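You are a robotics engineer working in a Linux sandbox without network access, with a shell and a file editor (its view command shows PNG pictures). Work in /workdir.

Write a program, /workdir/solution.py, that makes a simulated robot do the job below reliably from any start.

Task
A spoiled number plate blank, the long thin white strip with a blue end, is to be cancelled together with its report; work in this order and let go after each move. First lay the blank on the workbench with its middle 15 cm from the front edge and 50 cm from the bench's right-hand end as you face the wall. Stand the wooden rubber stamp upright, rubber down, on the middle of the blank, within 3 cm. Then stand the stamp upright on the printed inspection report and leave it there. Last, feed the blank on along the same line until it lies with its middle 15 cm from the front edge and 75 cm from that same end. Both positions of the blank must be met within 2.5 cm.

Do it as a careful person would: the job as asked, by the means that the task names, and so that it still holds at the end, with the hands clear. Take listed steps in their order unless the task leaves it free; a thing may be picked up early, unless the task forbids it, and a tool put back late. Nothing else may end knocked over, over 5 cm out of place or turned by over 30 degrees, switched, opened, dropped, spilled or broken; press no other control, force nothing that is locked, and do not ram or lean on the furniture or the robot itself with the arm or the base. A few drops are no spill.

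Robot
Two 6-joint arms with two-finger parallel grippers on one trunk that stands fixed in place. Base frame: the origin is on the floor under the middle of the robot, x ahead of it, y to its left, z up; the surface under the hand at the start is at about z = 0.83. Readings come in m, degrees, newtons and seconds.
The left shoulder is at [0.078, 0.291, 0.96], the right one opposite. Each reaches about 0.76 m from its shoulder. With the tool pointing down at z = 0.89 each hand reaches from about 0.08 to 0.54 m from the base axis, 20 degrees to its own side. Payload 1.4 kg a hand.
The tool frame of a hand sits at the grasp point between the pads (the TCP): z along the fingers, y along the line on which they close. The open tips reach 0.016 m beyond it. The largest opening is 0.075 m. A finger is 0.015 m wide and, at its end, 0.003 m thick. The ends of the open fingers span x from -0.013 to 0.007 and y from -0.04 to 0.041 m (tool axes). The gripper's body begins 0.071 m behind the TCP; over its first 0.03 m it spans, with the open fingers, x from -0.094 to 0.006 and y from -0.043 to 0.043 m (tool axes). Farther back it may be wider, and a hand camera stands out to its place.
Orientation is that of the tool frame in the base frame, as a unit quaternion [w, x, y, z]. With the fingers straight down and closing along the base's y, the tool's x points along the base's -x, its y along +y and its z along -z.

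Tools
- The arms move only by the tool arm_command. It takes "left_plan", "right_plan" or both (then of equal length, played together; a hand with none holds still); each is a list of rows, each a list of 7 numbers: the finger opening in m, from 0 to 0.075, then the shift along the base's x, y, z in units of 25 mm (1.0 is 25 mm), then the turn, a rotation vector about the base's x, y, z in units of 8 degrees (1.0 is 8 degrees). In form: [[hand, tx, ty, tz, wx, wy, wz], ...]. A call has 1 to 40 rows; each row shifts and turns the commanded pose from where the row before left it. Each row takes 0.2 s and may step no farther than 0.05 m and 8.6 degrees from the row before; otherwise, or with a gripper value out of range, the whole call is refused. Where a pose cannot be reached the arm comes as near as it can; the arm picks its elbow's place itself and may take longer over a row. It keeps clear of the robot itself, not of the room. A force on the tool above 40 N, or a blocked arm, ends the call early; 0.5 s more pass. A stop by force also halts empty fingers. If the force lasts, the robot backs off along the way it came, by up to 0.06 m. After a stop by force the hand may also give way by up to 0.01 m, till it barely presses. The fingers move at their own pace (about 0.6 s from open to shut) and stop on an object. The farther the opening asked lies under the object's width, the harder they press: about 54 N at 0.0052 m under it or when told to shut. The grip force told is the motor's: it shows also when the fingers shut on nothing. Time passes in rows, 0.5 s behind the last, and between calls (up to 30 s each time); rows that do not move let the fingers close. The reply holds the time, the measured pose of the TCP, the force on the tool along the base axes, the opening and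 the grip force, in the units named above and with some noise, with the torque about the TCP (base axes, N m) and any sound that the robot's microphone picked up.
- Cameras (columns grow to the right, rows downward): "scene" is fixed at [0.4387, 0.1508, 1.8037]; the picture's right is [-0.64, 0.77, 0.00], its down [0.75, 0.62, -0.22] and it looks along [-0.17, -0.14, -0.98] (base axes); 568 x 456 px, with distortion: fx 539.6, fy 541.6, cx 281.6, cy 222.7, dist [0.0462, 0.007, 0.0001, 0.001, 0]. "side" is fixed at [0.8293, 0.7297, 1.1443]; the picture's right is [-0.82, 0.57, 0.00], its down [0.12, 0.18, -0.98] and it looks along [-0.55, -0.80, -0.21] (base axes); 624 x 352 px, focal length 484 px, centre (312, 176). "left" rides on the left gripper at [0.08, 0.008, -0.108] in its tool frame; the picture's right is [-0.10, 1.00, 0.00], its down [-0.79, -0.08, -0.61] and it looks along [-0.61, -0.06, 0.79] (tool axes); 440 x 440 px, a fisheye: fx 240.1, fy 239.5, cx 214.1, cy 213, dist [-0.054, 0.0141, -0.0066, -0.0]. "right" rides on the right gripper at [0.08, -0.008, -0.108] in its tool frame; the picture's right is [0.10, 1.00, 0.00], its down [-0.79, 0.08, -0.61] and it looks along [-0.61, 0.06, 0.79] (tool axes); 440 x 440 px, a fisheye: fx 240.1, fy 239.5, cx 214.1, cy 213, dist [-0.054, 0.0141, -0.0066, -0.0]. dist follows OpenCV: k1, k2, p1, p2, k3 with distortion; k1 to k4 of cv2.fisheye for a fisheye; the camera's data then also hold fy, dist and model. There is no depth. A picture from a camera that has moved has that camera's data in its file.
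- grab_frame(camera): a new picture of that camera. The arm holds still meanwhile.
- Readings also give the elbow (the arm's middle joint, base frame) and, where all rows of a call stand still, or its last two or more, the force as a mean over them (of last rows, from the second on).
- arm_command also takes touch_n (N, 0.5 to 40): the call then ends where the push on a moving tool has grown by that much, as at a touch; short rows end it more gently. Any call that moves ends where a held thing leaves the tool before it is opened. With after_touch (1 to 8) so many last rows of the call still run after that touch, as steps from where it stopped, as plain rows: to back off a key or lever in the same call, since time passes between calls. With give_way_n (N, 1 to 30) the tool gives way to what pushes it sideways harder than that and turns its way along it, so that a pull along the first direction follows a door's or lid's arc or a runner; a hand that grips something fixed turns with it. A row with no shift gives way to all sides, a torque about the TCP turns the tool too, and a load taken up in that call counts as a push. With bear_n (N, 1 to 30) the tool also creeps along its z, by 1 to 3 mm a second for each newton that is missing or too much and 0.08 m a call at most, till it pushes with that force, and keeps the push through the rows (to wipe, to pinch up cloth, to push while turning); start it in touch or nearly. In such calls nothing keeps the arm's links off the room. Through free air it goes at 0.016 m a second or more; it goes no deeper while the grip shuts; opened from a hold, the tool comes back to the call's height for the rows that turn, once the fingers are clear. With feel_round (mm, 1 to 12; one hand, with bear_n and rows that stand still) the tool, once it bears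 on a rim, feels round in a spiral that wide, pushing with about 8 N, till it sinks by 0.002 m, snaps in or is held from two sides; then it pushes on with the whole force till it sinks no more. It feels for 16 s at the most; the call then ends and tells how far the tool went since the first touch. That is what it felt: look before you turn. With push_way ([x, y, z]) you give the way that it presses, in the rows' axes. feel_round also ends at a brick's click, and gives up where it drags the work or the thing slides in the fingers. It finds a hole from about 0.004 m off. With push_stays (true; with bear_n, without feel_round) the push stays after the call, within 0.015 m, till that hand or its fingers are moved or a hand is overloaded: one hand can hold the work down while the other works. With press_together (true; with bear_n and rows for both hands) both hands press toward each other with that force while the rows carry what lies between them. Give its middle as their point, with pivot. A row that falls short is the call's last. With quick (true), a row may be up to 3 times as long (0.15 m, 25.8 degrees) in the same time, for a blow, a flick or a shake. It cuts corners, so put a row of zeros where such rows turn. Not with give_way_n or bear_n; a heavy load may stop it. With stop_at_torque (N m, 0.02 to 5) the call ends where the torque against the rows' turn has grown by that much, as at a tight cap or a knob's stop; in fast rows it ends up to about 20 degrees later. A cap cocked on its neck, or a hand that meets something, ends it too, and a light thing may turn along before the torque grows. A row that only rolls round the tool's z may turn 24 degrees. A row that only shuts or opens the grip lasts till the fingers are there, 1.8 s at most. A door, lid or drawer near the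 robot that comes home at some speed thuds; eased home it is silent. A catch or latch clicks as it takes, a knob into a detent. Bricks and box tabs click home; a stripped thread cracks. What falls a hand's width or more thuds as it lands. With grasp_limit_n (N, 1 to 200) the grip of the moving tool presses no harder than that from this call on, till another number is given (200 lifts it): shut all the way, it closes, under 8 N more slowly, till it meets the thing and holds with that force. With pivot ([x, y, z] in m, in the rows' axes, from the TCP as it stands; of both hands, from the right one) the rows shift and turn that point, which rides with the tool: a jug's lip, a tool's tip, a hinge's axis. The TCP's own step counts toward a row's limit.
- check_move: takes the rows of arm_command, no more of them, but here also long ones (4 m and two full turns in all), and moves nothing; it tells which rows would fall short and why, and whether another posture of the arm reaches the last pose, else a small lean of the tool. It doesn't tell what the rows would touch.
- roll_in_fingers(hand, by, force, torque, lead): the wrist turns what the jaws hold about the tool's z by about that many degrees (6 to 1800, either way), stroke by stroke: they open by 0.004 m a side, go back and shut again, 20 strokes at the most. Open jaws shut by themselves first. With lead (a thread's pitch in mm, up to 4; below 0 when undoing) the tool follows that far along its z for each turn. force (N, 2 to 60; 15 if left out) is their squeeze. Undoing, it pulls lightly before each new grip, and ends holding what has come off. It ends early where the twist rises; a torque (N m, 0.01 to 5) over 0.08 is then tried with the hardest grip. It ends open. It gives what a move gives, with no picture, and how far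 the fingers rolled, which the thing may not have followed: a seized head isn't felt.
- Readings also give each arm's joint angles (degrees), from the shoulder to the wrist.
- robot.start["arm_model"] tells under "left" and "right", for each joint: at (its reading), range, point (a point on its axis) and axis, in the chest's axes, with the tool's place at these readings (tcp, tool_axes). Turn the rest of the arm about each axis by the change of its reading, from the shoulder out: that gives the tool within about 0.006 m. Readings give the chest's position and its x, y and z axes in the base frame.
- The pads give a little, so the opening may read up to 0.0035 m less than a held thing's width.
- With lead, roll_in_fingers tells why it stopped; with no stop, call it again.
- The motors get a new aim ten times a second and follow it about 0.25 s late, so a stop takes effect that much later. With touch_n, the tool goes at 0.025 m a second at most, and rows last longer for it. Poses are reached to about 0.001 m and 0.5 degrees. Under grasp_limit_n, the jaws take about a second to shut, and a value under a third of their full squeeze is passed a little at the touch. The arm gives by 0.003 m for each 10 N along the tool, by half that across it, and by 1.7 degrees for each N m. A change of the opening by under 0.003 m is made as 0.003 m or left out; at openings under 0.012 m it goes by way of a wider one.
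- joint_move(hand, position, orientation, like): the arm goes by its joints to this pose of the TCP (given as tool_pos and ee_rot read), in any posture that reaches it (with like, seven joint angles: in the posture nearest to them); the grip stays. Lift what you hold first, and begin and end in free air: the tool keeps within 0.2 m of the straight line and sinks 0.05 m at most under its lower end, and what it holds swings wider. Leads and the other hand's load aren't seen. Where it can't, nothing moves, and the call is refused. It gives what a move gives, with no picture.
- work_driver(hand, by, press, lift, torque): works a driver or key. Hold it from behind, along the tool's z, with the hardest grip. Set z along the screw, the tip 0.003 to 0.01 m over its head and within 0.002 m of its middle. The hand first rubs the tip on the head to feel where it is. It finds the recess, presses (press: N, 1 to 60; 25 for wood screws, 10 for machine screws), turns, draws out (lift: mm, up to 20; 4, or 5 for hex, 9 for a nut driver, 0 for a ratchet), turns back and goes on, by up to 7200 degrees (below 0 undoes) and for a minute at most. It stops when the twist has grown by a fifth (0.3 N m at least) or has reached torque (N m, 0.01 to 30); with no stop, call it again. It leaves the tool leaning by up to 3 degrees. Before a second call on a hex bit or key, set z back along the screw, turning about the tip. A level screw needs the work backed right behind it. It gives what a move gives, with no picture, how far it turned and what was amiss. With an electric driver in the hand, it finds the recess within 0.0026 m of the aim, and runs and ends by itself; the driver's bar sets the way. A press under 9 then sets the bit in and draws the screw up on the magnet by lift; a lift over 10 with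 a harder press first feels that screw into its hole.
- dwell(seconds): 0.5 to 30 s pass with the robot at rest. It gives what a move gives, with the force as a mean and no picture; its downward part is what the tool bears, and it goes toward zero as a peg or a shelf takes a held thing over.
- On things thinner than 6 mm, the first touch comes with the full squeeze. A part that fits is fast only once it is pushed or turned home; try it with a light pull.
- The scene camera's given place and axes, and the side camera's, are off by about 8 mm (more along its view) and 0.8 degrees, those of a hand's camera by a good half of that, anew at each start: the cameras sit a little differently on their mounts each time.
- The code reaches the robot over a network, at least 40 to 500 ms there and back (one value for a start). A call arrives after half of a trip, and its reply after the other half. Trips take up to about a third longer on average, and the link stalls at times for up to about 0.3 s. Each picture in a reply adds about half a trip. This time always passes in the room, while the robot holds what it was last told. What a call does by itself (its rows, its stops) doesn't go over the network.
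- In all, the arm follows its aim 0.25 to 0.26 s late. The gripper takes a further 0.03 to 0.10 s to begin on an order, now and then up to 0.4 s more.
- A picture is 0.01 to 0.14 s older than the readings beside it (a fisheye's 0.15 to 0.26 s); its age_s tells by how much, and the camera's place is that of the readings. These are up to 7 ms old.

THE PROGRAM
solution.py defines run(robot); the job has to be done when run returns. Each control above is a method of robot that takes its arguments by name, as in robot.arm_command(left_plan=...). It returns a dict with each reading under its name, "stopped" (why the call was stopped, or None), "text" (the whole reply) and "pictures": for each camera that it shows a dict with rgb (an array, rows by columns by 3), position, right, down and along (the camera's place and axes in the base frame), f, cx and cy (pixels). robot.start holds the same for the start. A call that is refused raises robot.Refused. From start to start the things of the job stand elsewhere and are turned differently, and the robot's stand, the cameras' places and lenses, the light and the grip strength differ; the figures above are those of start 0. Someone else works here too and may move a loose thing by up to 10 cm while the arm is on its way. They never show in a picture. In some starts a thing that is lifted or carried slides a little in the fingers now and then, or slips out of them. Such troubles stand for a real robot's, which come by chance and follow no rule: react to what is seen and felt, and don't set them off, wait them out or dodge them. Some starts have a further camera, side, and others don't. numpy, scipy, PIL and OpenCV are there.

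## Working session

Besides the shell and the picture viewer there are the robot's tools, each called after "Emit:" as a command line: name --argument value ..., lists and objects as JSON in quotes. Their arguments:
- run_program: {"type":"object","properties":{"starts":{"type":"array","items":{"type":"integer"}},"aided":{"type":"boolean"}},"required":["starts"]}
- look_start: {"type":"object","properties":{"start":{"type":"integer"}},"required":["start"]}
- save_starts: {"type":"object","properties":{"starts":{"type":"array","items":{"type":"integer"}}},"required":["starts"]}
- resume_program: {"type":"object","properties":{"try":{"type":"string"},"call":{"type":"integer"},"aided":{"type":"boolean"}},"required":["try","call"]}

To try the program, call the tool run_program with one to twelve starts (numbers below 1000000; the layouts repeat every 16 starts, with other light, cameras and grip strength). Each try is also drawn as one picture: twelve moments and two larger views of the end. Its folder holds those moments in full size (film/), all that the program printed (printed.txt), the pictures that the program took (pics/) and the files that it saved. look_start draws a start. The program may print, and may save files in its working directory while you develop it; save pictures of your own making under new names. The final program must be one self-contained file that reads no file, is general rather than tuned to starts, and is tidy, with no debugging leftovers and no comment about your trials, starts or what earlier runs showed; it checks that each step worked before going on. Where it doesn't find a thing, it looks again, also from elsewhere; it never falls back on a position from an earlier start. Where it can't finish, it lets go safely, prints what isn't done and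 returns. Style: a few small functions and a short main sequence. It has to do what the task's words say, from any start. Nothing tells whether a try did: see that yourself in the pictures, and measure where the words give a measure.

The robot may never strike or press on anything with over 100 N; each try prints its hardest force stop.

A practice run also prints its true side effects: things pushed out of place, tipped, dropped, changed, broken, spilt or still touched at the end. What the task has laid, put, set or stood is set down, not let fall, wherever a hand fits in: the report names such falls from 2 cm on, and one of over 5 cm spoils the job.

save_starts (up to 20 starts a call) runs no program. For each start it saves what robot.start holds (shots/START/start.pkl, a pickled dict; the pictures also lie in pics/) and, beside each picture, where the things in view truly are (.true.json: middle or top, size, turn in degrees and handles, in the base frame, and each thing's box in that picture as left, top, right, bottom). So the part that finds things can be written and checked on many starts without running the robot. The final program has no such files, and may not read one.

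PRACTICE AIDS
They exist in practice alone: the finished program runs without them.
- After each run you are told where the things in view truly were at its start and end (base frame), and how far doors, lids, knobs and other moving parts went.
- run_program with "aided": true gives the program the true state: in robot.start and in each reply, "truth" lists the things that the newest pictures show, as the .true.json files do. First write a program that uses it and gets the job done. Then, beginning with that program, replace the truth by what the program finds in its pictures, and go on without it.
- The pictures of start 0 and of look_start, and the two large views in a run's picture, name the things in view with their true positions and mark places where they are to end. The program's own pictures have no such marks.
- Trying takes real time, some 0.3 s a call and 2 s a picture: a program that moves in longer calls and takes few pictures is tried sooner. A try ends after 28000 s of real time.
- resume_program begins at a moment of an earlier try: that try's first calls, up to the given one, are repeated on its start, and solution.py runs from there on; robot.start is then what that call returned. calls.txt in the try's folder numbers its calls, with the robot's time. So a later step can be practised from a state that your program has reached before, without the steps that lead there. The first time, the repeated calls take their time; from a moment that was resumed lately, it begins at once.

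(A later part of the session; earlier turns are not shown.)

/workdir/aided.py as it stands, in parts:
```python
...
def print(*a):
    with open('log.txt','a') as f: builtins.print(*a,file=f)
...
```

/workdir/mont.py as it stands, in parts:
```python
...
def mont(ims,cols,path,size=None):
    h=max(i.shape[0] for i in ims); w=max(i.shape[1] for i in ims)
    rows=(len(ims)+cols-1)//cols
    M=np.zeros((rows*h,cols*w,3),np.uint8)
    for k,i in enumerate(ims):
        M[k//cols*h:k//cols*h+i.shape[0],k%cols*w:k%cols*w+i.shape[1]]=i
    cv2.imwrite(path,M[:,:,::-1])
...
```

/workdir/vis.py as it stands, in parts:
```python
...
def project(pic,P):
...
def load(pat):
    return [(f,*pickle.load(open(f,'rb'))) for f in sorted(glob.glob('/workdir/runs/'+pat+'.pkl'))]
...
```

View /tmp/v.png

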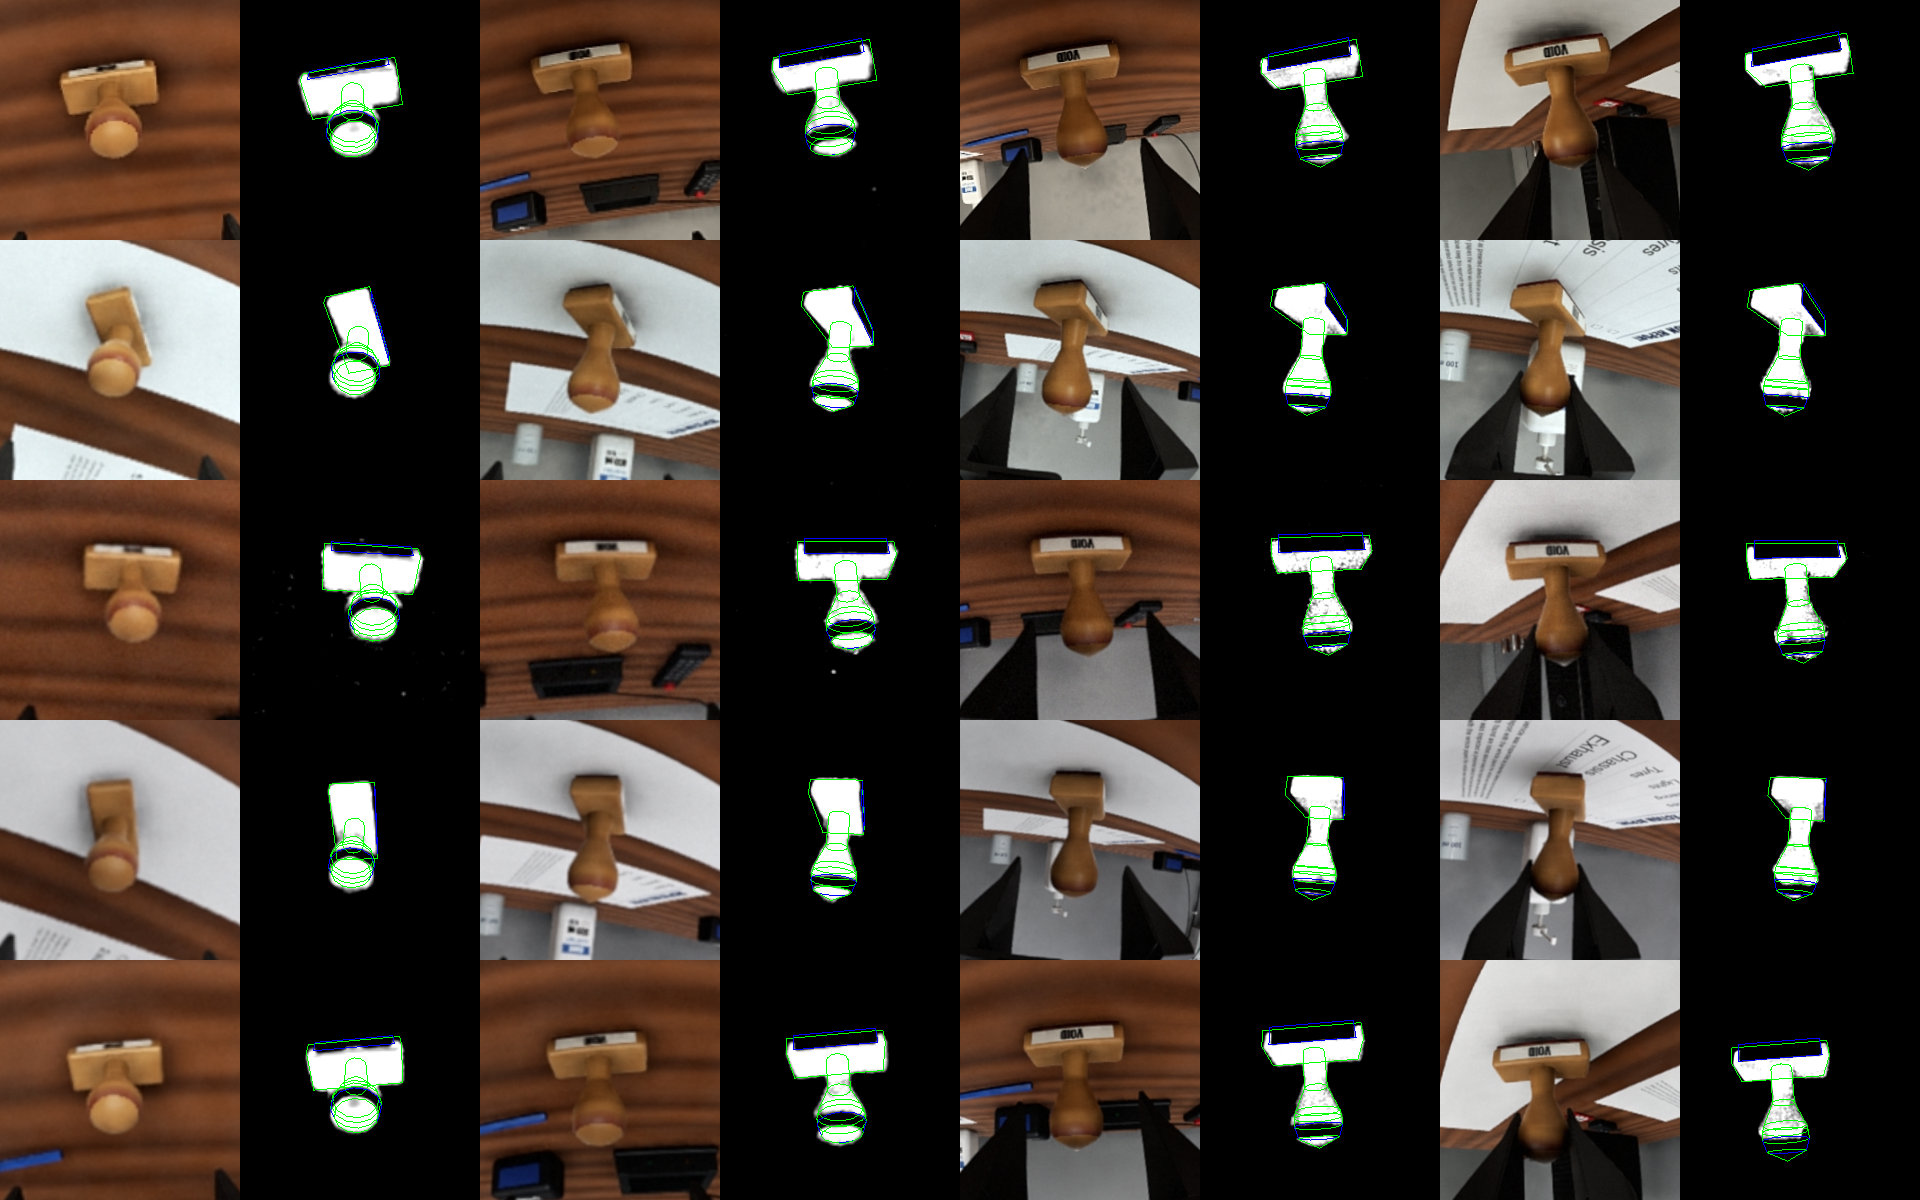

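Emit:
save_starts --starts '[16,17,18,19,20,21,22,23,24,25,26,27,28,29,30,31,32,33,34,35]'

```text
shots/16: start.pkl, pics/000_scene.true.json, pics/000_right.true.json, pics/000_left.true.json, pics/000_side.true.json
shots/17: start.pkl, pics/000_scene.true.json, pics/000_right.true.json, pics/000_left.true.json, pics/000_side.true.json
shots/18: start.pkl, pics/000_scene.true.json, pics/000_right.true.json, pics/000_left.true.json, pics/000_side.true.json
shots/19: start.pkl, pics/000_scene.true.json, pics/000_right.true.json, pics/000_left.true.json, pics/000_side.true.json
shots/20: start.pkl, pics/000_scene.true.json, pics/000_right.true.json, pics/000_left.true.json, pics/000_side.true.json
shots/21: start.pkl, pics/000_scene.true.json, pics/000_right.true.json, pics/000_left.true.json, pics/000_side.true.json
shots/22: start.pkl, pics/000_scene.true.json, pics/000_right.true.json, pics/000_left.true.json, pics/000_side.true.json
shots/23: start.pkl, pics/000_scene.true.json, pics/000_right.true.json, pics/000_left.true.json, pics/000_side.true.json
shots/24: start.pkl, pics/000_scene.true.json, pics/000_right.true.json, pics/000_left.true.json, pics/000_side.true.json
shots/25: start.pkl, pics/000_scene.true.json, pics/000_right.true.json, pics/000_left.true.json, pics/000_side.true.json
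shots/26: start.pkl, pics/000_scene.true.json, pics/000_right.true.json, pics/000_left.true.json, pics/000_side.true.json
shots/27: start.pkl, pics/000_scene.true.json, pics/000_right.true.json, pics/000_left.true.json, pics/000_side.true.json
shots/28: start.pkl, pics/000_scene.true.json, pics/000_right.true.json, pics/000_left.true.json, pics/000_side.true.json
shots/29: start.pkl, pics/000_scene.true.json, pics/000_right.true.json, pics/000_left.true.json, pics/000_side.true.json
shots/30: start.pkl, pics/000_scene.true.json, pics/000_right.true.json, pics/000_left.true.json, pics/000_side.true.json
shots/31: start.pkl, pics/000_scene.true.json, pics/000_right.true.json, pics/000_left.true.json, pics/000_side.true.json
shots/32: start.pkl, pics/000_scene.true.json, pics/000_right.true.json, pics/000_left.true.json, pics/000_side.true.json
shots/33: start.pkl, pics/000_scene.true.json, pics/000_right.true.json, pics/000_left.true.json, pics/000_side.true.json
shots/34: start.pkl, pics/000_scene.true.json, pics/000_right.true.json, pics/000_left.true.json, pics/000_side.true.json
shots/35: start.pkl, pics/000_scene.true.json, pics/000_right.true.json, pics/000_left.true.json, pics/000_side.true.json
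```

```bash
cd /workdir && cat > /tmp/d.py <<'E'
import sys,json,pickle,glob; sys.path.insert(0,'/workdir')
from vis import *; from mont import mont
np.set_printoptions(suppress=True,precision=3,linewidth=200)
names=set(); ims=[]
for s in range(36):
    d=pickle.load(open(f'shots/{s}/start.pkl','rb')); T={}
    for f in glob.glob(f'shots/{s}/pics/*.true.json'):
        j=json.load(open(f)); j=j if isinstance(j,list) else j.get('things',j)
        for t in j: T[t['name']]=t
    names|=set(T); p=d['pictures']['scene']; top=T['workbench top']['top']; front=top[0]-0.365; end=top[1]-0.8
    H,W=p['rgb'].shape[:2]
    def marg(P):
        u,v=project(p,np.array(P)); return int(np.min([u,v,W-u,H-v]))
    rect=lambda c:[[c[0]+a,c[1]+b,0.83] for a in(-.055,.055) for b in(-.26,.26)]
    b=T['plate blank']['centre']; st=T.get('rubber stamp',{}).get('centre',[0,0,0])
    print(s,p['position'],p['along'],(W,H),round(p['f']),'blank',b[:2],marg(rect(b)),'g1',marg(rect((front+.15,end+.5))),'g2',marg(rect((front+.15,end+.75))),'stamp',st[:2],marg([st]),'rep',marg([[front+.37,end+.58,.87]]),list(d['pictures']))
    if s>=16: ims.append(cv2.resize(p['rgb'],None,fx=0.65,fy=0.65,interpolation=cv2.INTER_AREA))
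print(names); mont(ims,5,'/tmp/v.png')
E
python3 /tmp/d.py
```

```text
0 [0.439 0.151 1.804] [-0.167 -0.137 -0.976] (568, 456) 540 blank [0.378, -0.01] 77 g1 11 g2 24 stamp [0.384, 0.311] 75 rep 72 ['scene', 'right', 'left', 'side']
1 [0.555 0.007 1.824] [-0.102  0.138 -0.985] (568, 456) 386 blank [0.528, -0.04] 52 g1 21 g2 112 stamp [0.522, 0.398] 158 rep 98 ['scene', 'right', 'left', 'side']
2 [0.433 0.025 1.827] [-0.126 -0.079 -0.989] (568, 456) 470 blank [0.391, -0.062] 111 g1 88 g2 80 stamp [0.457, 0.275] 82 rep 124 ['scene', 'right', 'left', 'side']
3 [0.537 0.132 1.759] [-0.197 -0.147 -0.969] (568, 456) 514 blank [0.472, -0.074] 86 g1 67 g2 38 stamp [0.511, 0.258] 67 rep 115 ['scene', 'right', 'left', 'side']
4 [0.419 0.107 1.729] [-0.036 -0.139 -0.99 ] (568, 456) 492 blank [0.405, -0.027] 83 g1 5 g2 34 stamp [0.533, 0.205] 86 rep 117 ['scene', 'right', 'left', 'side']
5 [0.541 0.246 1.774] [-0.161 -0.242 -0.957] (568, 456) 464 blank [0.494, -0.041] 101 g1 74 g2 60 stamp [0.507, 0.326] 63 rep 108 ['scene', 'right', 'left', 'side']
6 [0.315 0.184 1.755] [ 0.171 -0.199 -0.965] (568, 456) 539 blank [0.546, -0.118] 42 g1 30 g2 75 stamp [0.603, 0.258] 119 rep 90 ['scene', 'right', 'left', 'side']
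7 [0.553 0.176 1.743] [-0.205 -0.218 -0.954] (568, 456) 535 blank [0.41, -0.076] 99 g1 52 g2 1 stamp [0.497, 0.236] 60 rep 84 ['scene', 'right', 'left', 'side']
8 [ 0.439 -0.111  2.153] [ 0.013  0.161 -0.987] (568, 456) 612 blank [0.445, 0.06] 87 g1 -43 g2 84 stamp [0.538, 0.372] 96 rep 138 ['scene', 'right', 'left', 'side']
9 [ 0.689 -0.024  1.766] [-0.27   0.145 -0.952] (568, 456) 443 blank [0.402, 0.103] 147 g1 44 g2 143 stamp [0.619, 0.409] 120 rep 91 ['scene', 'right', 'left', 'side']
10 [ 0.479 -0.07   1.747] [-0.13   0.07  -0.989] (568, 456) 490 blank [0.345, -0.084] 102 g1 58 g2 82 stamp [0.527, 0.192] 144 rep 65 ['scene', 'right', 'left', 'side']
11 [0.667 0.231 2.113] [-0.193 -0.189 -0.963] (568, 456) 612 blank [0.369, -0.077] 100 g1 86 g2 95 stamp [0.638, 0.259] 61 rep 162 ['scene', 'right', 'left', 'side']
12 [0.539 0.11  1.739] [-0.229 -0.121 -0.966] (568, 456) 543 blank [0.435, -0.041] 81 g1 28 g2 33 stamp [0.505, 0.251] 61 rep 70 ['scene', 'right', 'left', 'side']
13 [0.42  0.16  1.757] [-0.03  -0.142 -0.989] (568, 456) 583 blank [0.416, 0.059] 36 g1 -27 g2 4 stamp [0.537, 0.205] 100 rep 99 ['scene', 'right', 'left', 'side']
14 [ 0.465 -0.026  1.858] [-0.068 -0.062 -0.996] (568, 456) 426 blank [0.418, -0.173] 119 g1 127 g2 69 stamp [0.487, 0.267] 97 rep 140 ['scene', 'right', 'left', 'side']
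15 [0.529 0.262 2.123] [-0.042 -0.182 -0.982] (568, 456) 612 blank [0.472, -0.108] 51 g1 16 g2 91 stamp [0.638, 0.297] 86 rep 158 ['scene', 'right', 'left', 'side']
16 [0.447 0.23  1.788] [-0.119 -0.187 -0.975] (568, 456) 535 blank [0.378, -0.01] 86 g1 26 g2 53 stamp [0.384, 0.311] 89 rep 70 ['scene', 'right', 'left', 'side']
17 [ 0.494 -0.256  1.878] [-0.07   0.311 -0.948] (568, 456) 445 blank [0.528, -0.04] 51 g1 0 g2 120 stamp [0.522, 0.398] 115 rep 146 ['scene', 'right', 'left', 'side']
18 [0.53  0.081 1.758] [-0.26  -0.074 -0.963] (568, 456) 542 blank [0.391, -0.062] 71 g1 -3 g2 91 stamp [0.457, 0.275] 91 rep 64 ['scene', 'right', 'left', 'side']
19 [ 0.444 -0.256  1.746] [-0.03   0.292 -0.956] (568, 456) 436 blank [0.472, -0.074] 50 g1 8 g2 88 stamp [0.511, 0.258] 122 rep 170 ['scene', 'right', 'left', 'side']
20 [0.42  0.07  1.734] [-0.039 -0.084 -0.996] (568, 456) 446 blank [0.405, -0.027] 93 g1 26 g2 62 stamp [0.533, 0.205] 100 rep 127 ['scene', 'right', 'left', 'side']
21 [0.611 0.041 1.796] [-0.171  0.031 -0.985] (568, 456) 518 blank [0.494, -0.041] 84 g1 -2 g2 133 stamp [0.507, 0.326] 141 rep 65 ['scene', 'right', 'left', 'side']
22 [ 0.455 -0.433  1.808] [ 0.003  0.415 -0.91 ] (568, 456) 463 blank [0.546, -0.118] 50 g1 2 g2 117 stamp [0.603, 0.258] 124 rep 167 ['scene', 'right', 'left', 'side']
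23 [0.468 0.057 1.773] [-0.061 -0.052 -0.997] (568, 456) 494 blank [0.41, -0.076] 86 g1 50 g2 72 stamp [0.497, 0.236] 115 rep 119 ['scene', 'right', 'left', 'side']
24 [0.508 0.037 1.817] [-0.117  0.017 -0.993] (568, 456) 459 blank [0.445, 0.06] 156 g1 43 g2 144 stamp [0.538, 0.372] 121 rep 64 ['scene', 'right', 'left', 'side']
25 [0.567 0.077 1.81 ] [-0.097  0.073 -0.993] (568, 456) 528 blank [0.402, 0.103] 103 g1 1 g2 118 stamp [0.619, 0.409] 121 rep 72 ['scene', 'right', 'left', 'side']
26 [0.454 0.015 1.746] [-0.106 -0.058 -0.993] (568, 456) 454 blank [0.345, -0.084] 124 g1 88 g2 70 stamp [0.527, 0.192] 96 rep 101 ['scene', 'right', 'left', 'side']
27 [ 0.565 -0.115  1.8  ] [-0.101  0.188 -0.977] (568, 456) 457 blank [0.369, -0.077] 65 g1 -14 g2 106 stamp [0.638, 0.259] 172 rep 106 ['scene', 'right', 'left', 'side']
28 [ 0.491 -0.129  1.744] [-0.123  0.168 -0.978] (568, 456) 458 blank [0.435, -0.041] 59 g1 5 g2 102 stamp [0.505, 0.251] 167 rep 105 ['scene', 'right', 'left', 'side']
29 [ 0.676 -0.204  2.054] [-0.233  0.17  -0.958] (568, 456) 612 blank [0.416, 0.059] 136 g1 61 g2 122 stamp [0.537, 0.205] 163 rep 99 ['scene', 'right', 'left', 'side']
30 [0.381 0.095 1.838] [-0.008 -0.106 -0.994] (568, 456) 328 blank [0.418, -0.173] 92 g1 85 g2 120 stamp [0.487, 0.267] 134 rep 166 ['scene', 'right', 'left', 'side']
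31 [ 0.515 -0.072  1.807] [-0.014  0.155 -0.988] (568, 456) 368 blank [0.472, -0.108] 52 g1 10 g2 118 stamp [0.638, 0.297] 144 rep 148 ['scene', 'right', 'left', 'side']
32 [0.53  0.342 1.744] [-0.24  -0.353 -0.904] (568, 456) 521 blank [0.378, -0.01] 71 g1 83 g2 15 stamp [0.384, 0.311] 59 rep 72 ['scene', 'right', 'left', 'side']
33 [0.368 0.105 1.896] [-0.001 -0.041 -0.999] (568, 456) 404 blank [0.528, -0.04] 139 g1 109 g2 154 stamp [0.522, 0.398] 147 rep 87 ['scene', 'right', 'left', 'side']
34 [ 0.445 -0.095  2.121] [-0.099  0.09  -0.991] (568, 456) 612 blank [0.391, -0.062] 74 g1 26 g2 112 stamp [0.457, 0.275] 150 rep 79 ['scene', 'right', 'left', 'side']
35 [ 0.527 -0.044  1.775] [-0.095  0.062 -0.994] (568, 456) 477 blank [0.472, -0.074] 94 g1 82 g2 108 stamp [0.511, 0.258] 159 rep 110 ['scene', 'right', 'left', 'side']
{'socket', 'car key', 'report sheet', 'computer power key', 'pen', 'plate blank', 'workbench right drawer', 'workbench top', 'workbench drawer lock', 'adapter dock', 'small computer', 'diagnostic adapter', 'rubber stamp'}
```

View /tmp/v.png

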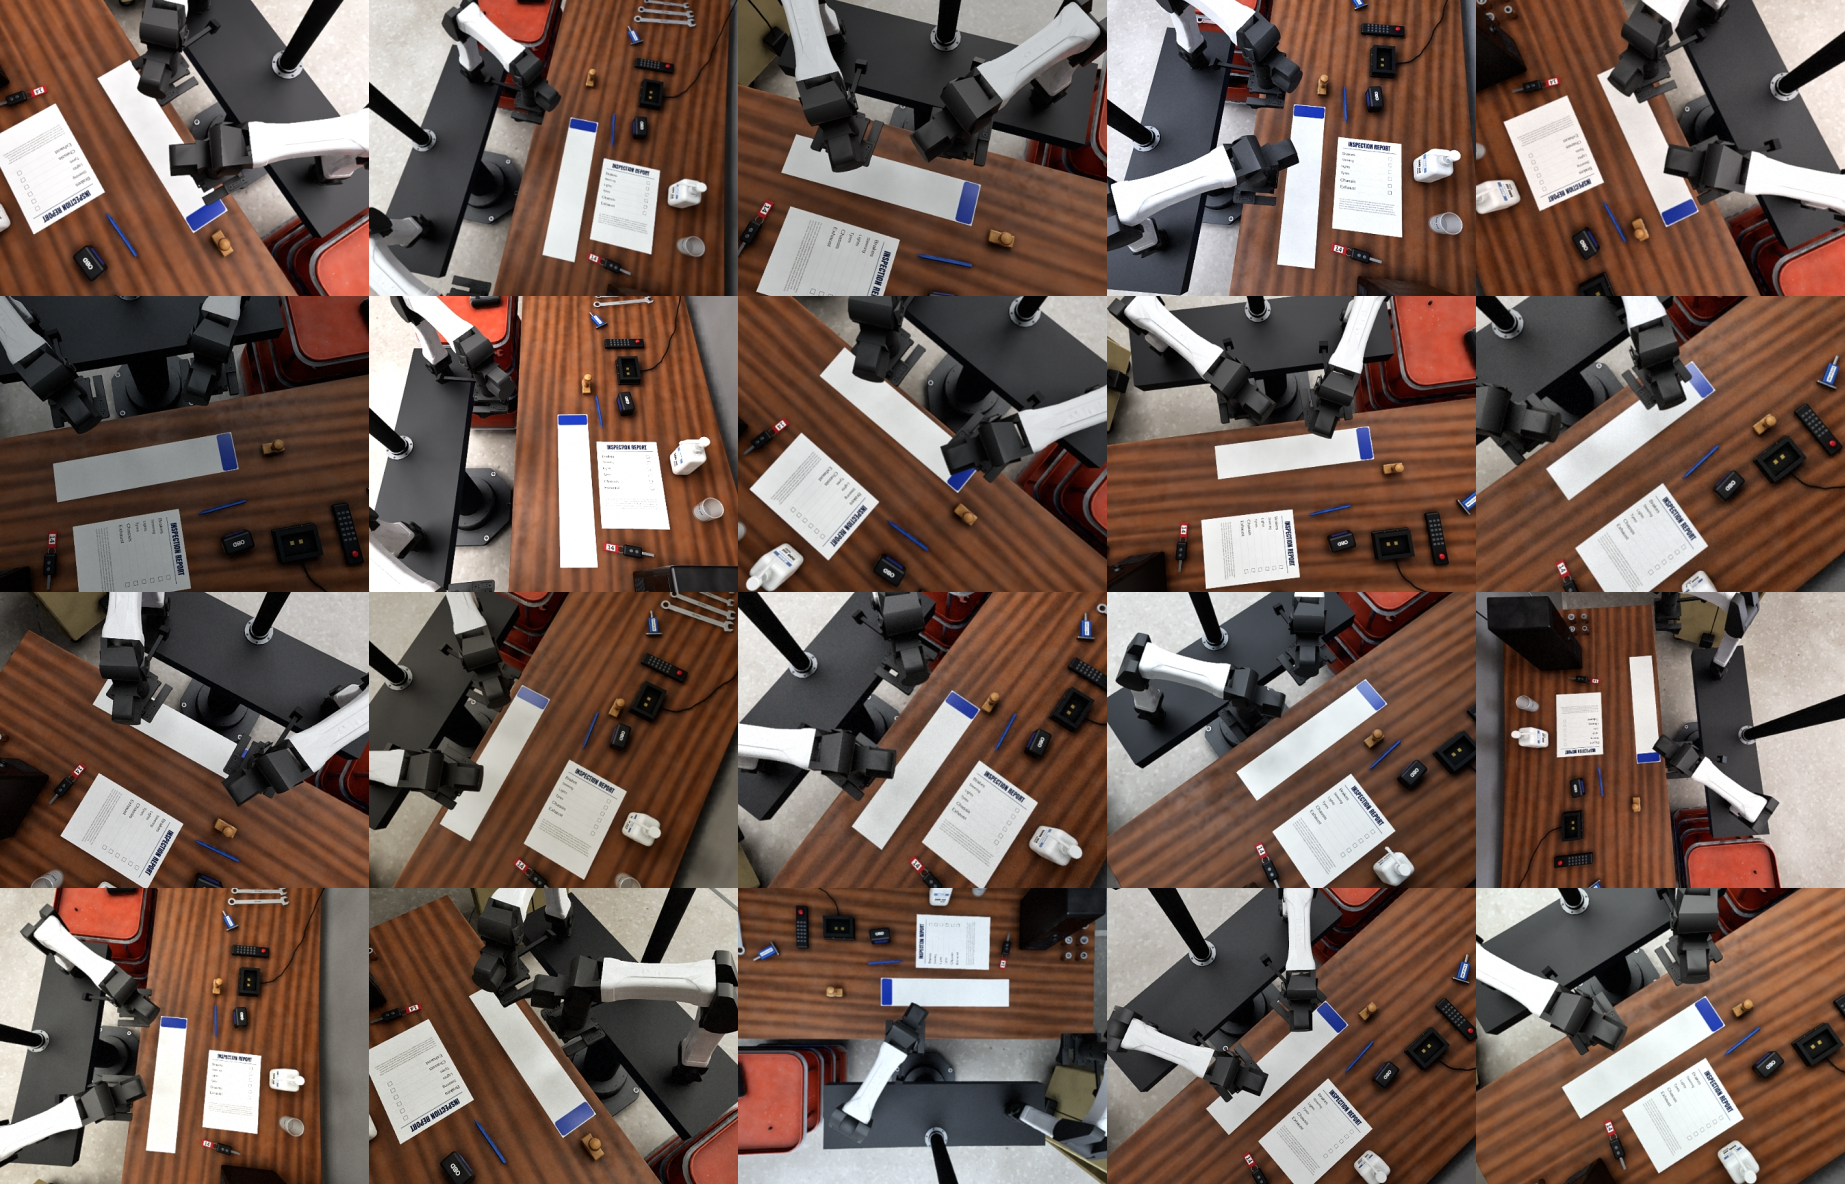

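```bash
cd /workdir && sed -n 1,135p runs/006_start11/log.txt | cut -c1-150
```

```text
  r 2.6 [ 0.3945 -0.4988  0.9875] err [ 0.  0. -0.] 0.8 F [-3.5, 2.7, -2.0] w 0.0749 
  l 2.6 [0.27 0.48 1.03] err [-4. -1. -2.] 0.6 F [-2.6, -3.4, -3.7] w 0.0749 
  l 4.3 [0.27 0.48 1.03] err [-4. -1. -2.] 0.7 F [-1.9, -1.8, -3.2] w 0.0749 
  r 4.3 [ 0.27 -0.48  1.03] err [-1.  1. -0.] 0.6 F [2.1, -1.1, 3.3] w 0.0749 
  l 5.2 [0.27 0.48 1.03] err [-4. -1. -2.] 0.7 F [-1.5, -2.6, -2.2] w 0.0749 
  r 5.2 [ 0.27 -0.48  1.03] err [-1.  1. -0.] 0.7 F [1.7, -1.7, 2.8] w 0.0749 
BLANK [-0.071  0.123] -90.0
  l 8.5 [0.3686 0.0933 0.97  ] err [-1.  1.  0.] 0.5 F [-1.4, 0.4, -0.6] w 0.0151 
  r 8.5 [ 0.3697 -0.247   0.97  ] err [-3. -1. -0.] 0.3 F [-3.3, -1.7, -1.3] w 0.0151 
  l 9.6 [0.3686 0.0933 0.9368] err [ 0. -1.  4.] 0.6 F [-0.5, 0.3, 1.8] w 0.0151 
  r 9.6 [ 0.3697 -0.247   0.9367] err [1. 1. 4.] 0.9 F [0.8, 0.4, 3.5] w 0.0151 
  l 11.3 [0.3686 0.0933 0.8568] err [ 2. -2.  6.] 0.7 F [1.4, -0.4, 3.7] w 0.0151 
  r 11.3 [ 0.3697 -0.247   0.8567] err [2. 0. 3.] 0.9 F [0.2, -0.6, 1.3] w 0.0151 
  l 12.8 [0.3686 0.0933 0.8348] err [ 3. -1. 15.] 0.7 F [0.0, -0.6, 9.6] w 0.0151 
  r 12.8 [ 0.3697 -0.247   0.8347] err [ 2. -0. 16.] 0.9 F [-0.5, -0.6, 12.9] w 0.0151 
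  l 13.6 [0.3686 0.0933 0.8305] err [ 2. -2. 19.] 0.7 F [0.7, 0.3, 13.2] w 0.0151 
  r 13.6 [ 0.3697 -0.247   0.8316] err [ 2.  0. 19.] 0.9 F [-1.5, -0.3, 13.3] w 0.0151 
tips {'left': array([0.3715, 0.0909, 0.8325]), 'right': array([ 0.371 , -0.2469,  0.8334])}
   moved plate blank [0.369, -0.077, 0.831] [0.41, -0.129, 0.831] -90.0 0 15.7
  l 15.7 [0.4086 0.024  0.8313] err [ 4.  9. 19.] 1.5 F [-5.0, 6.7, 7.2] w 0.0148 
  r 15.7 [ 0.4097 -0.3163  0.8322] err [ 2.  9. 19.] 2.1 F [-4.9, 2.5, 11.7] w 0.0148 
   moved plate blank [0.41, -0.129, 0.831] [0.44, -0.188, 0.831] -90.0 0 17.6
  l 17.6 [ 0.4376 -0.0414  0.8323] err [ 6.  7. 19.] 1.5 F [-6.8, 7.9, 3.3] w 0.0148 
  r 17.6 [ 0.4403 -0.3789  0.8329] err [ 3.  8. 19.] 2.0 F [-4.6, 3.2, 8.4] w 0.0148 
  l 19.0 [ 0.4432 -0.0349  0.8572] err [0. 0. 3.] 0.5 F [-6.0, 5.5, -0.4] w 0.0151 
  r 19.0 [ 0.4435 -0.3709  0.858 ] err [-0.  0.  3.] 0.8 F [-3.9, 0.0, 0.1] w 0.0151 
  l 20.3 [ 0.4432 -0.0349  0.8972] err [-0.  1. -2.] 0.4 F [-4.5, 3.7, -3.0] w 0.0151 
  r 20.3 [ 0.4435 -0.3709  0.898 ] err [-2.  1. -8.] 1.0 F [0.5, 0.6, -2.6] w 0.0151 
  l 21.5 [ 0.4432 -0.0349  0.97  ] err [-1. -0.  0.] 0.6 F [-6.0, 5.4, -2.6] w 0.0749 
  r 21.5 [ 0.4435 -0.3709  0.97  ] err [-1.  2. -9.] 0.8 F [-3.4, 0.2, -2.7] w 0.0749 
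  l 26.0 [0.27 0.48 1.03] err [-2.  0. -2.] 0.3 F [-2.8, -3.6, -4.8] w 0.0749 
  r 26.0 [ 0.27 -0.48  1.03] err [ 2. -2. -2.] 0.3 F [3.0, -1.0, 1.1] w 0.0749 
BLANK [-0.     0.012] -90.0
  l 29.7 [ 0.4396 -0.0177  0.97  ] err [-1.  2.  4.] 0.5 F [-9.9, 7.8, -4.6] w 0.0151 
  r 29.7 [ 0.4407 -0.3581  0.97  ] err [-0. -1.  1.] 0.9 F [-6.4, 1.1, -3.0] w 0.0148 
  l 30.9 [ 0.4396 -0.0177  0.9368] err [-1.  1. -4.] 1.1 F [4.9, -4.0, 1.6] w 0.0151 
  r 30.9 [ 0.4407 -0.3581  0.9367] err [1. 0. 4.] 0.8 F [3.3, -1.9, 1.7] w 0.0148 
  l 32.6 [ 0.4396 -0.0177  0.8568] err [1. 1. 4.] 0.6 F [-0.9, 1.3, 0.6] w 0.0151 
  r 32.6 [ 0.4407 -0.3581  0.8567] err [ 2. -1.  4.] 0.8 F [1.0, -0.6, 1.3] w 0.0148 
  l 34.1 [ 0.4396 -0.0177  0.8348] err [ 1.  0. 16.] 0.6 F [2.0, -2.3, 5.8] w 0.0151 
  r 34.1 [ 0.4407 -0.3581  0.8347] err [ 2. -1. 17.] 0.8 F [1.3, 0.1, 8.6] w 0.0148 
tips {'left': array([ 0.4408, -0.0176,  0.8344]), 'right': array([ 0.4423, -0.3595,  0.8348])}
  l 34.9 [ 0.4396 -0.0273  0.8332] err [ 0.  7. 18.] 0.5 F [-5.6, 6.6, 4.2] w 0.0151 
  r 34.9 [ 0.4407 -0.3677  0.8336] err [ 2.  5. 18.] 0.8 F [-0.6, 1.4, 10.3] w 0.0148 
  l 35.8 [ 0.44   -0.0348  0.833 ] err [ 2.  8. 18.] 0.8 F [-5.3, 6.4, 3.9] w 0.0151 
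  r 35.8 [ 0.4411 -0.3749  0.8336] err [ 2.  8. 18.] 1.5 F [-2.6, 2.5, 7.7] w 0.0148 
  l 36.6 [ 0.4386 -0.0368  0.8332] err [ 4.  8. 18.] 0.9 F [-5.1, 6.3, 3.8] w 0.0151 
  r 36.6 [ 0.4409 -0.3791  0.8338] err [ 2. 12. 18.] 2.0 F [-3.7, 3.8, 7.9] w 0.0148 
  l 38.1 [ 0.4422 -0.0288  0.8572] err [-1.  2. -0.] 0.4 F [-5.8, 3.8, -1.4] w 0.0151 
  r 38.1 [ 0.4428 -0.3675  0.858 ] err [-1. -1.  0.] 0.4 F [-5.0, 0.2, -0.6] w 0.0148 
  l 39.4 [ 0.4422 -0.0288  0.8972] err [-2.  2. -7.] 0.9 F [-2.1, 1.4, -1.8] w 0.0151 
  r 39.4 [ 0.4428 -0.3675  0.898 ] err [-1.  0. -9.] 0.8 F [-0.3, -0.1, -3.5] w 0.0148 
  l 40.6 [ 0.4422 -0.0288  0.97  ] err [-0.  1.  2.] 0.5 F [-6.3, 5.2, -3.5] w 0.0749 
  r 40.6 [ 0.4428 -0.3675  0.97  ] err [-1.  1. -9.] 0.8 F [-2.6, 0.1, -3.2] w 0.0749 
  l 44.1 [0.27 0.48 1.03] err [ 0. -2. -1.] 0.5 F [-1.3, -2.7, -4.2] w 0.0749 
  r 44.1 [ 0.27 -0.48  1.03] err [ 5. -2. -0.] 0.5 F [2.6, -0.8, 0.7] w 0.0749 
BLANK [0.002 0.009] -90.0
  r 46.2 [ 0.3746 -0.34    1.1398] err [ -4. -17. -14.] 4.3 F [-4.1, 0.0, -6.1] w 0.0749 
  r 47.7 [ 0.3936 -0.4183  1.0764] err [-11. -10. -14.] 2.7 F [-4.4, 3.2, -5.1] w 0.0749 
  r 49.3 [ 0.4046 -0.5344  1.001 ] err [-10. -12. -10.] 3.3 F [-2.9, 2.9, -1.0] w 0.0749 
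  r 51.0 [ 0.27 -0.48  1.03] err [ -9. -14. -13.] 2.7 F [3.6, -3.2, 2.5] w 0.0749 
  l 54.7 [ 0.3227 -0.0377  1.0874] err [-2.  1.  1.] 0.6 F [-5.7, 6.6, -6.9] w 0.0749 
  l 56.0 [ 0.3345 -0.0528  1.0102] err [ 1. -1. -1.] 0.9 F [3.0, -4.3, 3.3] w 0.0749 
  l 58.9 [0.5386 0.266  1.0186] err [-1. -0.  3.] 0.5 F [-11.1, 1.1, -5.9] w 0.0749 
  r 58.9 [ 0.27 -0.48  1.03] err [ -9. -14. -13.] 2.7 F [2.5, -1.6, 2.4] w 0.0749 
pitch 49
  l 60.4 [0.5928 0.2622 0.97  ] err [ 2.  0. -3.] 0.6 F [9.7, -0.5, 0.7] w 0.0749 
  l 61.3 [0.5928 0.2622 0.9624] err [ 0. -1. -3.] 0.8 F [6.0, 0.5, 2.6] w 0.0749 
  l 64.0 [0.638 0.259 0.893] err [-4.  0.  1.] 0.6 F [-4.0, 0.2, -0.3] w 0.0749 
  l 64.8 [0.6412 0.259  0.8922] err [-3. -1.  2.] 0.2 F [-5.9, 1.0, 0.0] w 0.0749 
  grip left 0.0302 29.8 [0.6393, 0.2582, 0.8938]
   moved rubber stamp [0.638, 0.26, 0.869] [0.632, 0.261, 0.87] -90.0 2 68.9
  l 68.9 [0.6393 0.2582 0.9118] err [ -5.   1. -16.] 2.1 F [-1.7, -0.2, -3.8] w 0.0302 
   moved rubber stamp [0.632, 0.261, 0.87] [0.638, 0.26, 0.886] -90.0 1 70.0
  l 70.0 [0.6433 0.2578 0.9246] err [ -3.   0. -13.] 1.5 F [-0.9, 0.8, -1.8] w 0.0302 
   moved rubber stamp [0.638, 0.26, 0.886] [0.44, 0.232, 0.884] -96.0 1 73.4
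  l 73.4 [0.442  0.2282 0.9118] err [-0.  1. -4.] 1.5 F [6.6, -0.5, 0.1] w 0.0302 
   moved rubber stamp [0.44, 0.232, 0.884] [0.444, -0.182, 0.886] -137.0 0 79.9
  l 79.9 [ 0.4423 -0.1925  0.9118] err [-0.  2.  2.] 0.8 F [-7.9, 11.1, -2.7] w 0.0302 
  l 80.8 [ 0.4426 -0.1943  0.9103] err [-0.  2.  1.] 0.7 F [-8.8, 10.8, -2.2] w 0.0302 
{'name': 'rubber stamp', 'centre': [0.444, -0.184, 0.884], 'size': [0.062, 0.032, 0.078], 'yaw': -137.0, 'tilt': 0, 'foot_top_z': [0.845, 0.923], 'han
   moved rubber stamp [0.444, -0.184, 0.884] [0.446, -0.186, 0.87] -137.0 0 82.8
  l 82.8 [ 0.4426 -0.1943  0.8895] err [1. 0. 9.] 0.7 F [0.6, 0.0, 2.0] w 0.0302 
  l 83.9 [ 0.4426 -0.1943  0.8822] err [ 3. -3. 16.] 1.6 F [1.3, -0.9, 2.1] w 0.0302 
{'name': 'rubber stamp', 'centre': [0.448, -0.189, 0.87], 'size': [0.062, 0.032, 0.078], 'yaw': -137.0, 'tilt': 1, 'foot_top_z': [0.831, 0.91], 'handl
  grip left 0.0749 0.1 [0.4442, -0.1956, 0.8919]
  l 86.8 [ 0.421  -0.1658  0.9547] err [ 2. -1. -5.] 0.5 F [3.2, -4.8, -1.7] w 0.0749 
  l 88.2 [ 0.3646 -0.0929  1.0274] err [-1. -0. -8.] 1.1 F [-3.1, 5.7, -4.6] w 0.0749 
  l 92.1 [0.27 0.48 1.03] err [-2. -1.  0.] 0.6 F [-3.2, -3.5, -4.7] w 0.0749 
{'name': 'rubber stamp', 'centre': [0.449, -0.19, 0.87], 'size': [0.062, 0.032, 0.078], 'yaw': -137.0, 'tilt': 0, 'foot_top_z': [0.831, 0.909], 'handl
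STAMP [0.007 0.001]
  l 95.0 [0.27 0.48 1.03] err [-2. -1.  0.] 0.6 F [-1.5, -2.1, -1.7] w 0.0749 
  r 95.0 [ 0.4724 -0.1803  1.0919] err [-12. -14. -12.] 4.1 F [-6.0, -3.0, -5.5] w 0.0749 
  r 96.7 [ 0.4326 -0.1946  0.9864] err [ -6. -12.  -8.] 3.9 F [5.1, 1.7, 2.7] w 0.0749 
  l 96.7 [0.27 0.48 1.03] err [-2. -1.  0.] 0.6 F [-1.5, -1.4, -2.4] w 0.0749 
pitch 55
  r 99.0 [ 0.4017 -0.2034  0.97  ] err [ -9. -14. -14.] 3.1 F [2.1, 1.1, 0.4] w 0.0749 
  r 99.9 [ 0.4017 -0.2034  0.9574] err [-10. -14.  -9.] 3.1 F [0.2, -0.2, 2.7] w 0.0749 
  r 102.6 [ 0.449 -0.19   0.893] err [-13. -17. -14.] 3.1 F [-4.4, -1.9, 1.2] w 0.0749 
  r 103.9 [ 0.4594 -0.1766  0.9044] err [-11. -16. -11.] 3.3 F [-2.5, -2.0, -0.4] w 0.0749 
   moved rubber stamp [0.449, -0.19, 0.87] [0.451, -0.2, 0.87] -129.0 0 106.8
  grip right 0.0292 29.9 [0.4486, -0.1917, 0.892]
   moved rubber stamp [0.451, -0.2, 0.87] [0.441, -0.211, 0.871] -129.0 1 107.9
  r 107.9 [ 0.4486 -0.1917  0.91  ] err [ -9. -14. -17.] 3.3 F [2.6, 0.9, -3.2] w 0.0292 
   moved rubber stamp [0.441, -0.211, 0.871] [0.444, -0.205, 0.879] -129.0 2 109.0
  r 109.0 [ 0.4559 -0.1808  0.9234] err [-14. -16. -22.] 3.2 F [-0.4, -1.2, -2.8] w 0.0292 
   moved rubber stamp [0.444, -0.205, 0.879] [0.45, -0.201, 0.887] -129.0 2 109.8
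  r 109.8 [ 0.461  -0.1766  0.9306] err [-13. -17. -21.] 3.1 F [0.3, -0.2, -5.7] w 0.0292 
   moved rubber stamp [0.45, -0.201, 0.887] [0.671, -0.147, 0.877] -129.0 1 113.7
  r 113.7 [ 0.6796 -0.1217  0.91  ] err [-11. -17. -11.] 3.5 F [-10.4, -2.8, -0.3] w 0.0292 
   moved rubber stamp [0.671, -0.147, 0.877] [0.679, -0.137, 0.885] -129.0 1 114.8
  r 114.8 [ 0.688  -0.1082  0.9184] err [-10. -19. -11.] 3.4 F [-13.2, -4.0, -0.4] w 0.0292 
  r 115.7 [ 0.6893 -0.1042  0.9206] err [-10. -18. -11.] 3.2 F [-8.1, -3.1, -0.7] w 0.0292 
{'name': 'rubber stamp', 'centre': [0.68, -0.132, 0.886], 'size': [0.062, 0.032, 0.078], 'yaw': -129.0, 'tilt': 1, 'foot_top_z': [0.847, 0.926], 'hand
   moved rubber stamp [0.68, -0.132, 0.886] [0.681, -0.132, 0.87] -129.0 1 117.8
  r 117.8 [ 0.6893 -0.1042  0.8998] err [ -9. -17.  -7.] 3.4 F [0.9, -0.6, 1.6] w 0.0292 
{'name': 'rubber stamp', 'centre': [0.681, -0.132, 0.87], 'size': [0.062, 0.032, 0.078], 'yaw': -129.0, 'tilt': 1, 'foot_top_z': [0.83, 0.909], 'handl
  grip right 0.0749 0.2 [0.6799, -0.1215, 0.8926]
  r 120.5 [ 0.6406 -0.1329  0.9513] err [-10. -13. -22.] 3.5 F [6.9, 2.2, -0.9] w 0.0749 
  r 122.0 [ 0.5384 -0.1622  1.0319] err [ -8. -10. -22.] 3.4 F [4.5, 2.2, -0.2] w 0.0749 
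  r 125.1 [ 0.27 -0.48  1.03] err [ -7. -17. -13.] 3.3 F [-0.9, 1.6, -4.0] w 0.0749 
{'name': 'rubber stamp', 'centre': [0.68, -0.132, 0.869], 'size': [0.062, 0.032, 0.078], 'yaw': -129.0, 'tilt': 0, 'foot_top_z': [0.83, 0.908], 'handl
STAMP [-0.    -0.012]
  l 126.2 [0.27 0.48 1.03] err [-2. -1.  0.] 0.6 F [-1.7, -2.3, -1.5] w 0.0749 
  r 126.2 [ 0.27 -0.48  1.03] err [ -7. -17. -13.] 3.3 F [0.0, 0.9, -1.1] w 0.0749 
BLANK [ 0.002 -0.241] -90.0
  l 129.8 [ 0.4418 -0.0209  0.97  ] err [2. 1. 1.] 0.9 F [-5.9, 4.9, -2.2] w 0.0148 
  r 129.8 [ 0.4427 -0.3609  0.97  ] err [ -9. -16. -13.] 4.3 F [-5.6, 0.8, -2.2] w 0.0148 
  l 130.9 [ 0.4418 -0.0209  0.9368] err [-0.  2. -7.] 1.3 F [10.1, -8.2, 2.9] w 0.0148 
  r 130.9 [ 0.4427 -0.3609  0.9367] err [ -9. -16.  -9.] 3.6 F [1.7, -1.2, 2.3] w 0.0148 
  l 132.8 [ 0.4418 -0.0209  0.8568] err [ 1. -0.  2.] 0.8 F [2.8, -1.8, -0.1] w 0.0148 
  r 132.8 [ 0.4427 -0.3609  0.8567] err [ -7. -17.  -4.] 3.6 F [1.4, -0.6, 7.1] w 0.0148 
  l 134.2 [ 0.4418 -0.0209  0.8348] err [ 3. -1. 16.] 0.9 F [5.4, -4.5, 7.3] w 0.0148 
  r 134.2 [ 0.4427 -0.3609  0.8347] err [ -7. -17.  16.] 4.0 F [-0.4, -1.5, 16.8] w 0.0148 
tips {'left': array([ 0.4449, -0.0224,  0.8341]), 'right': array([ 0.4352, -0.3786,  0.8338])}
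```

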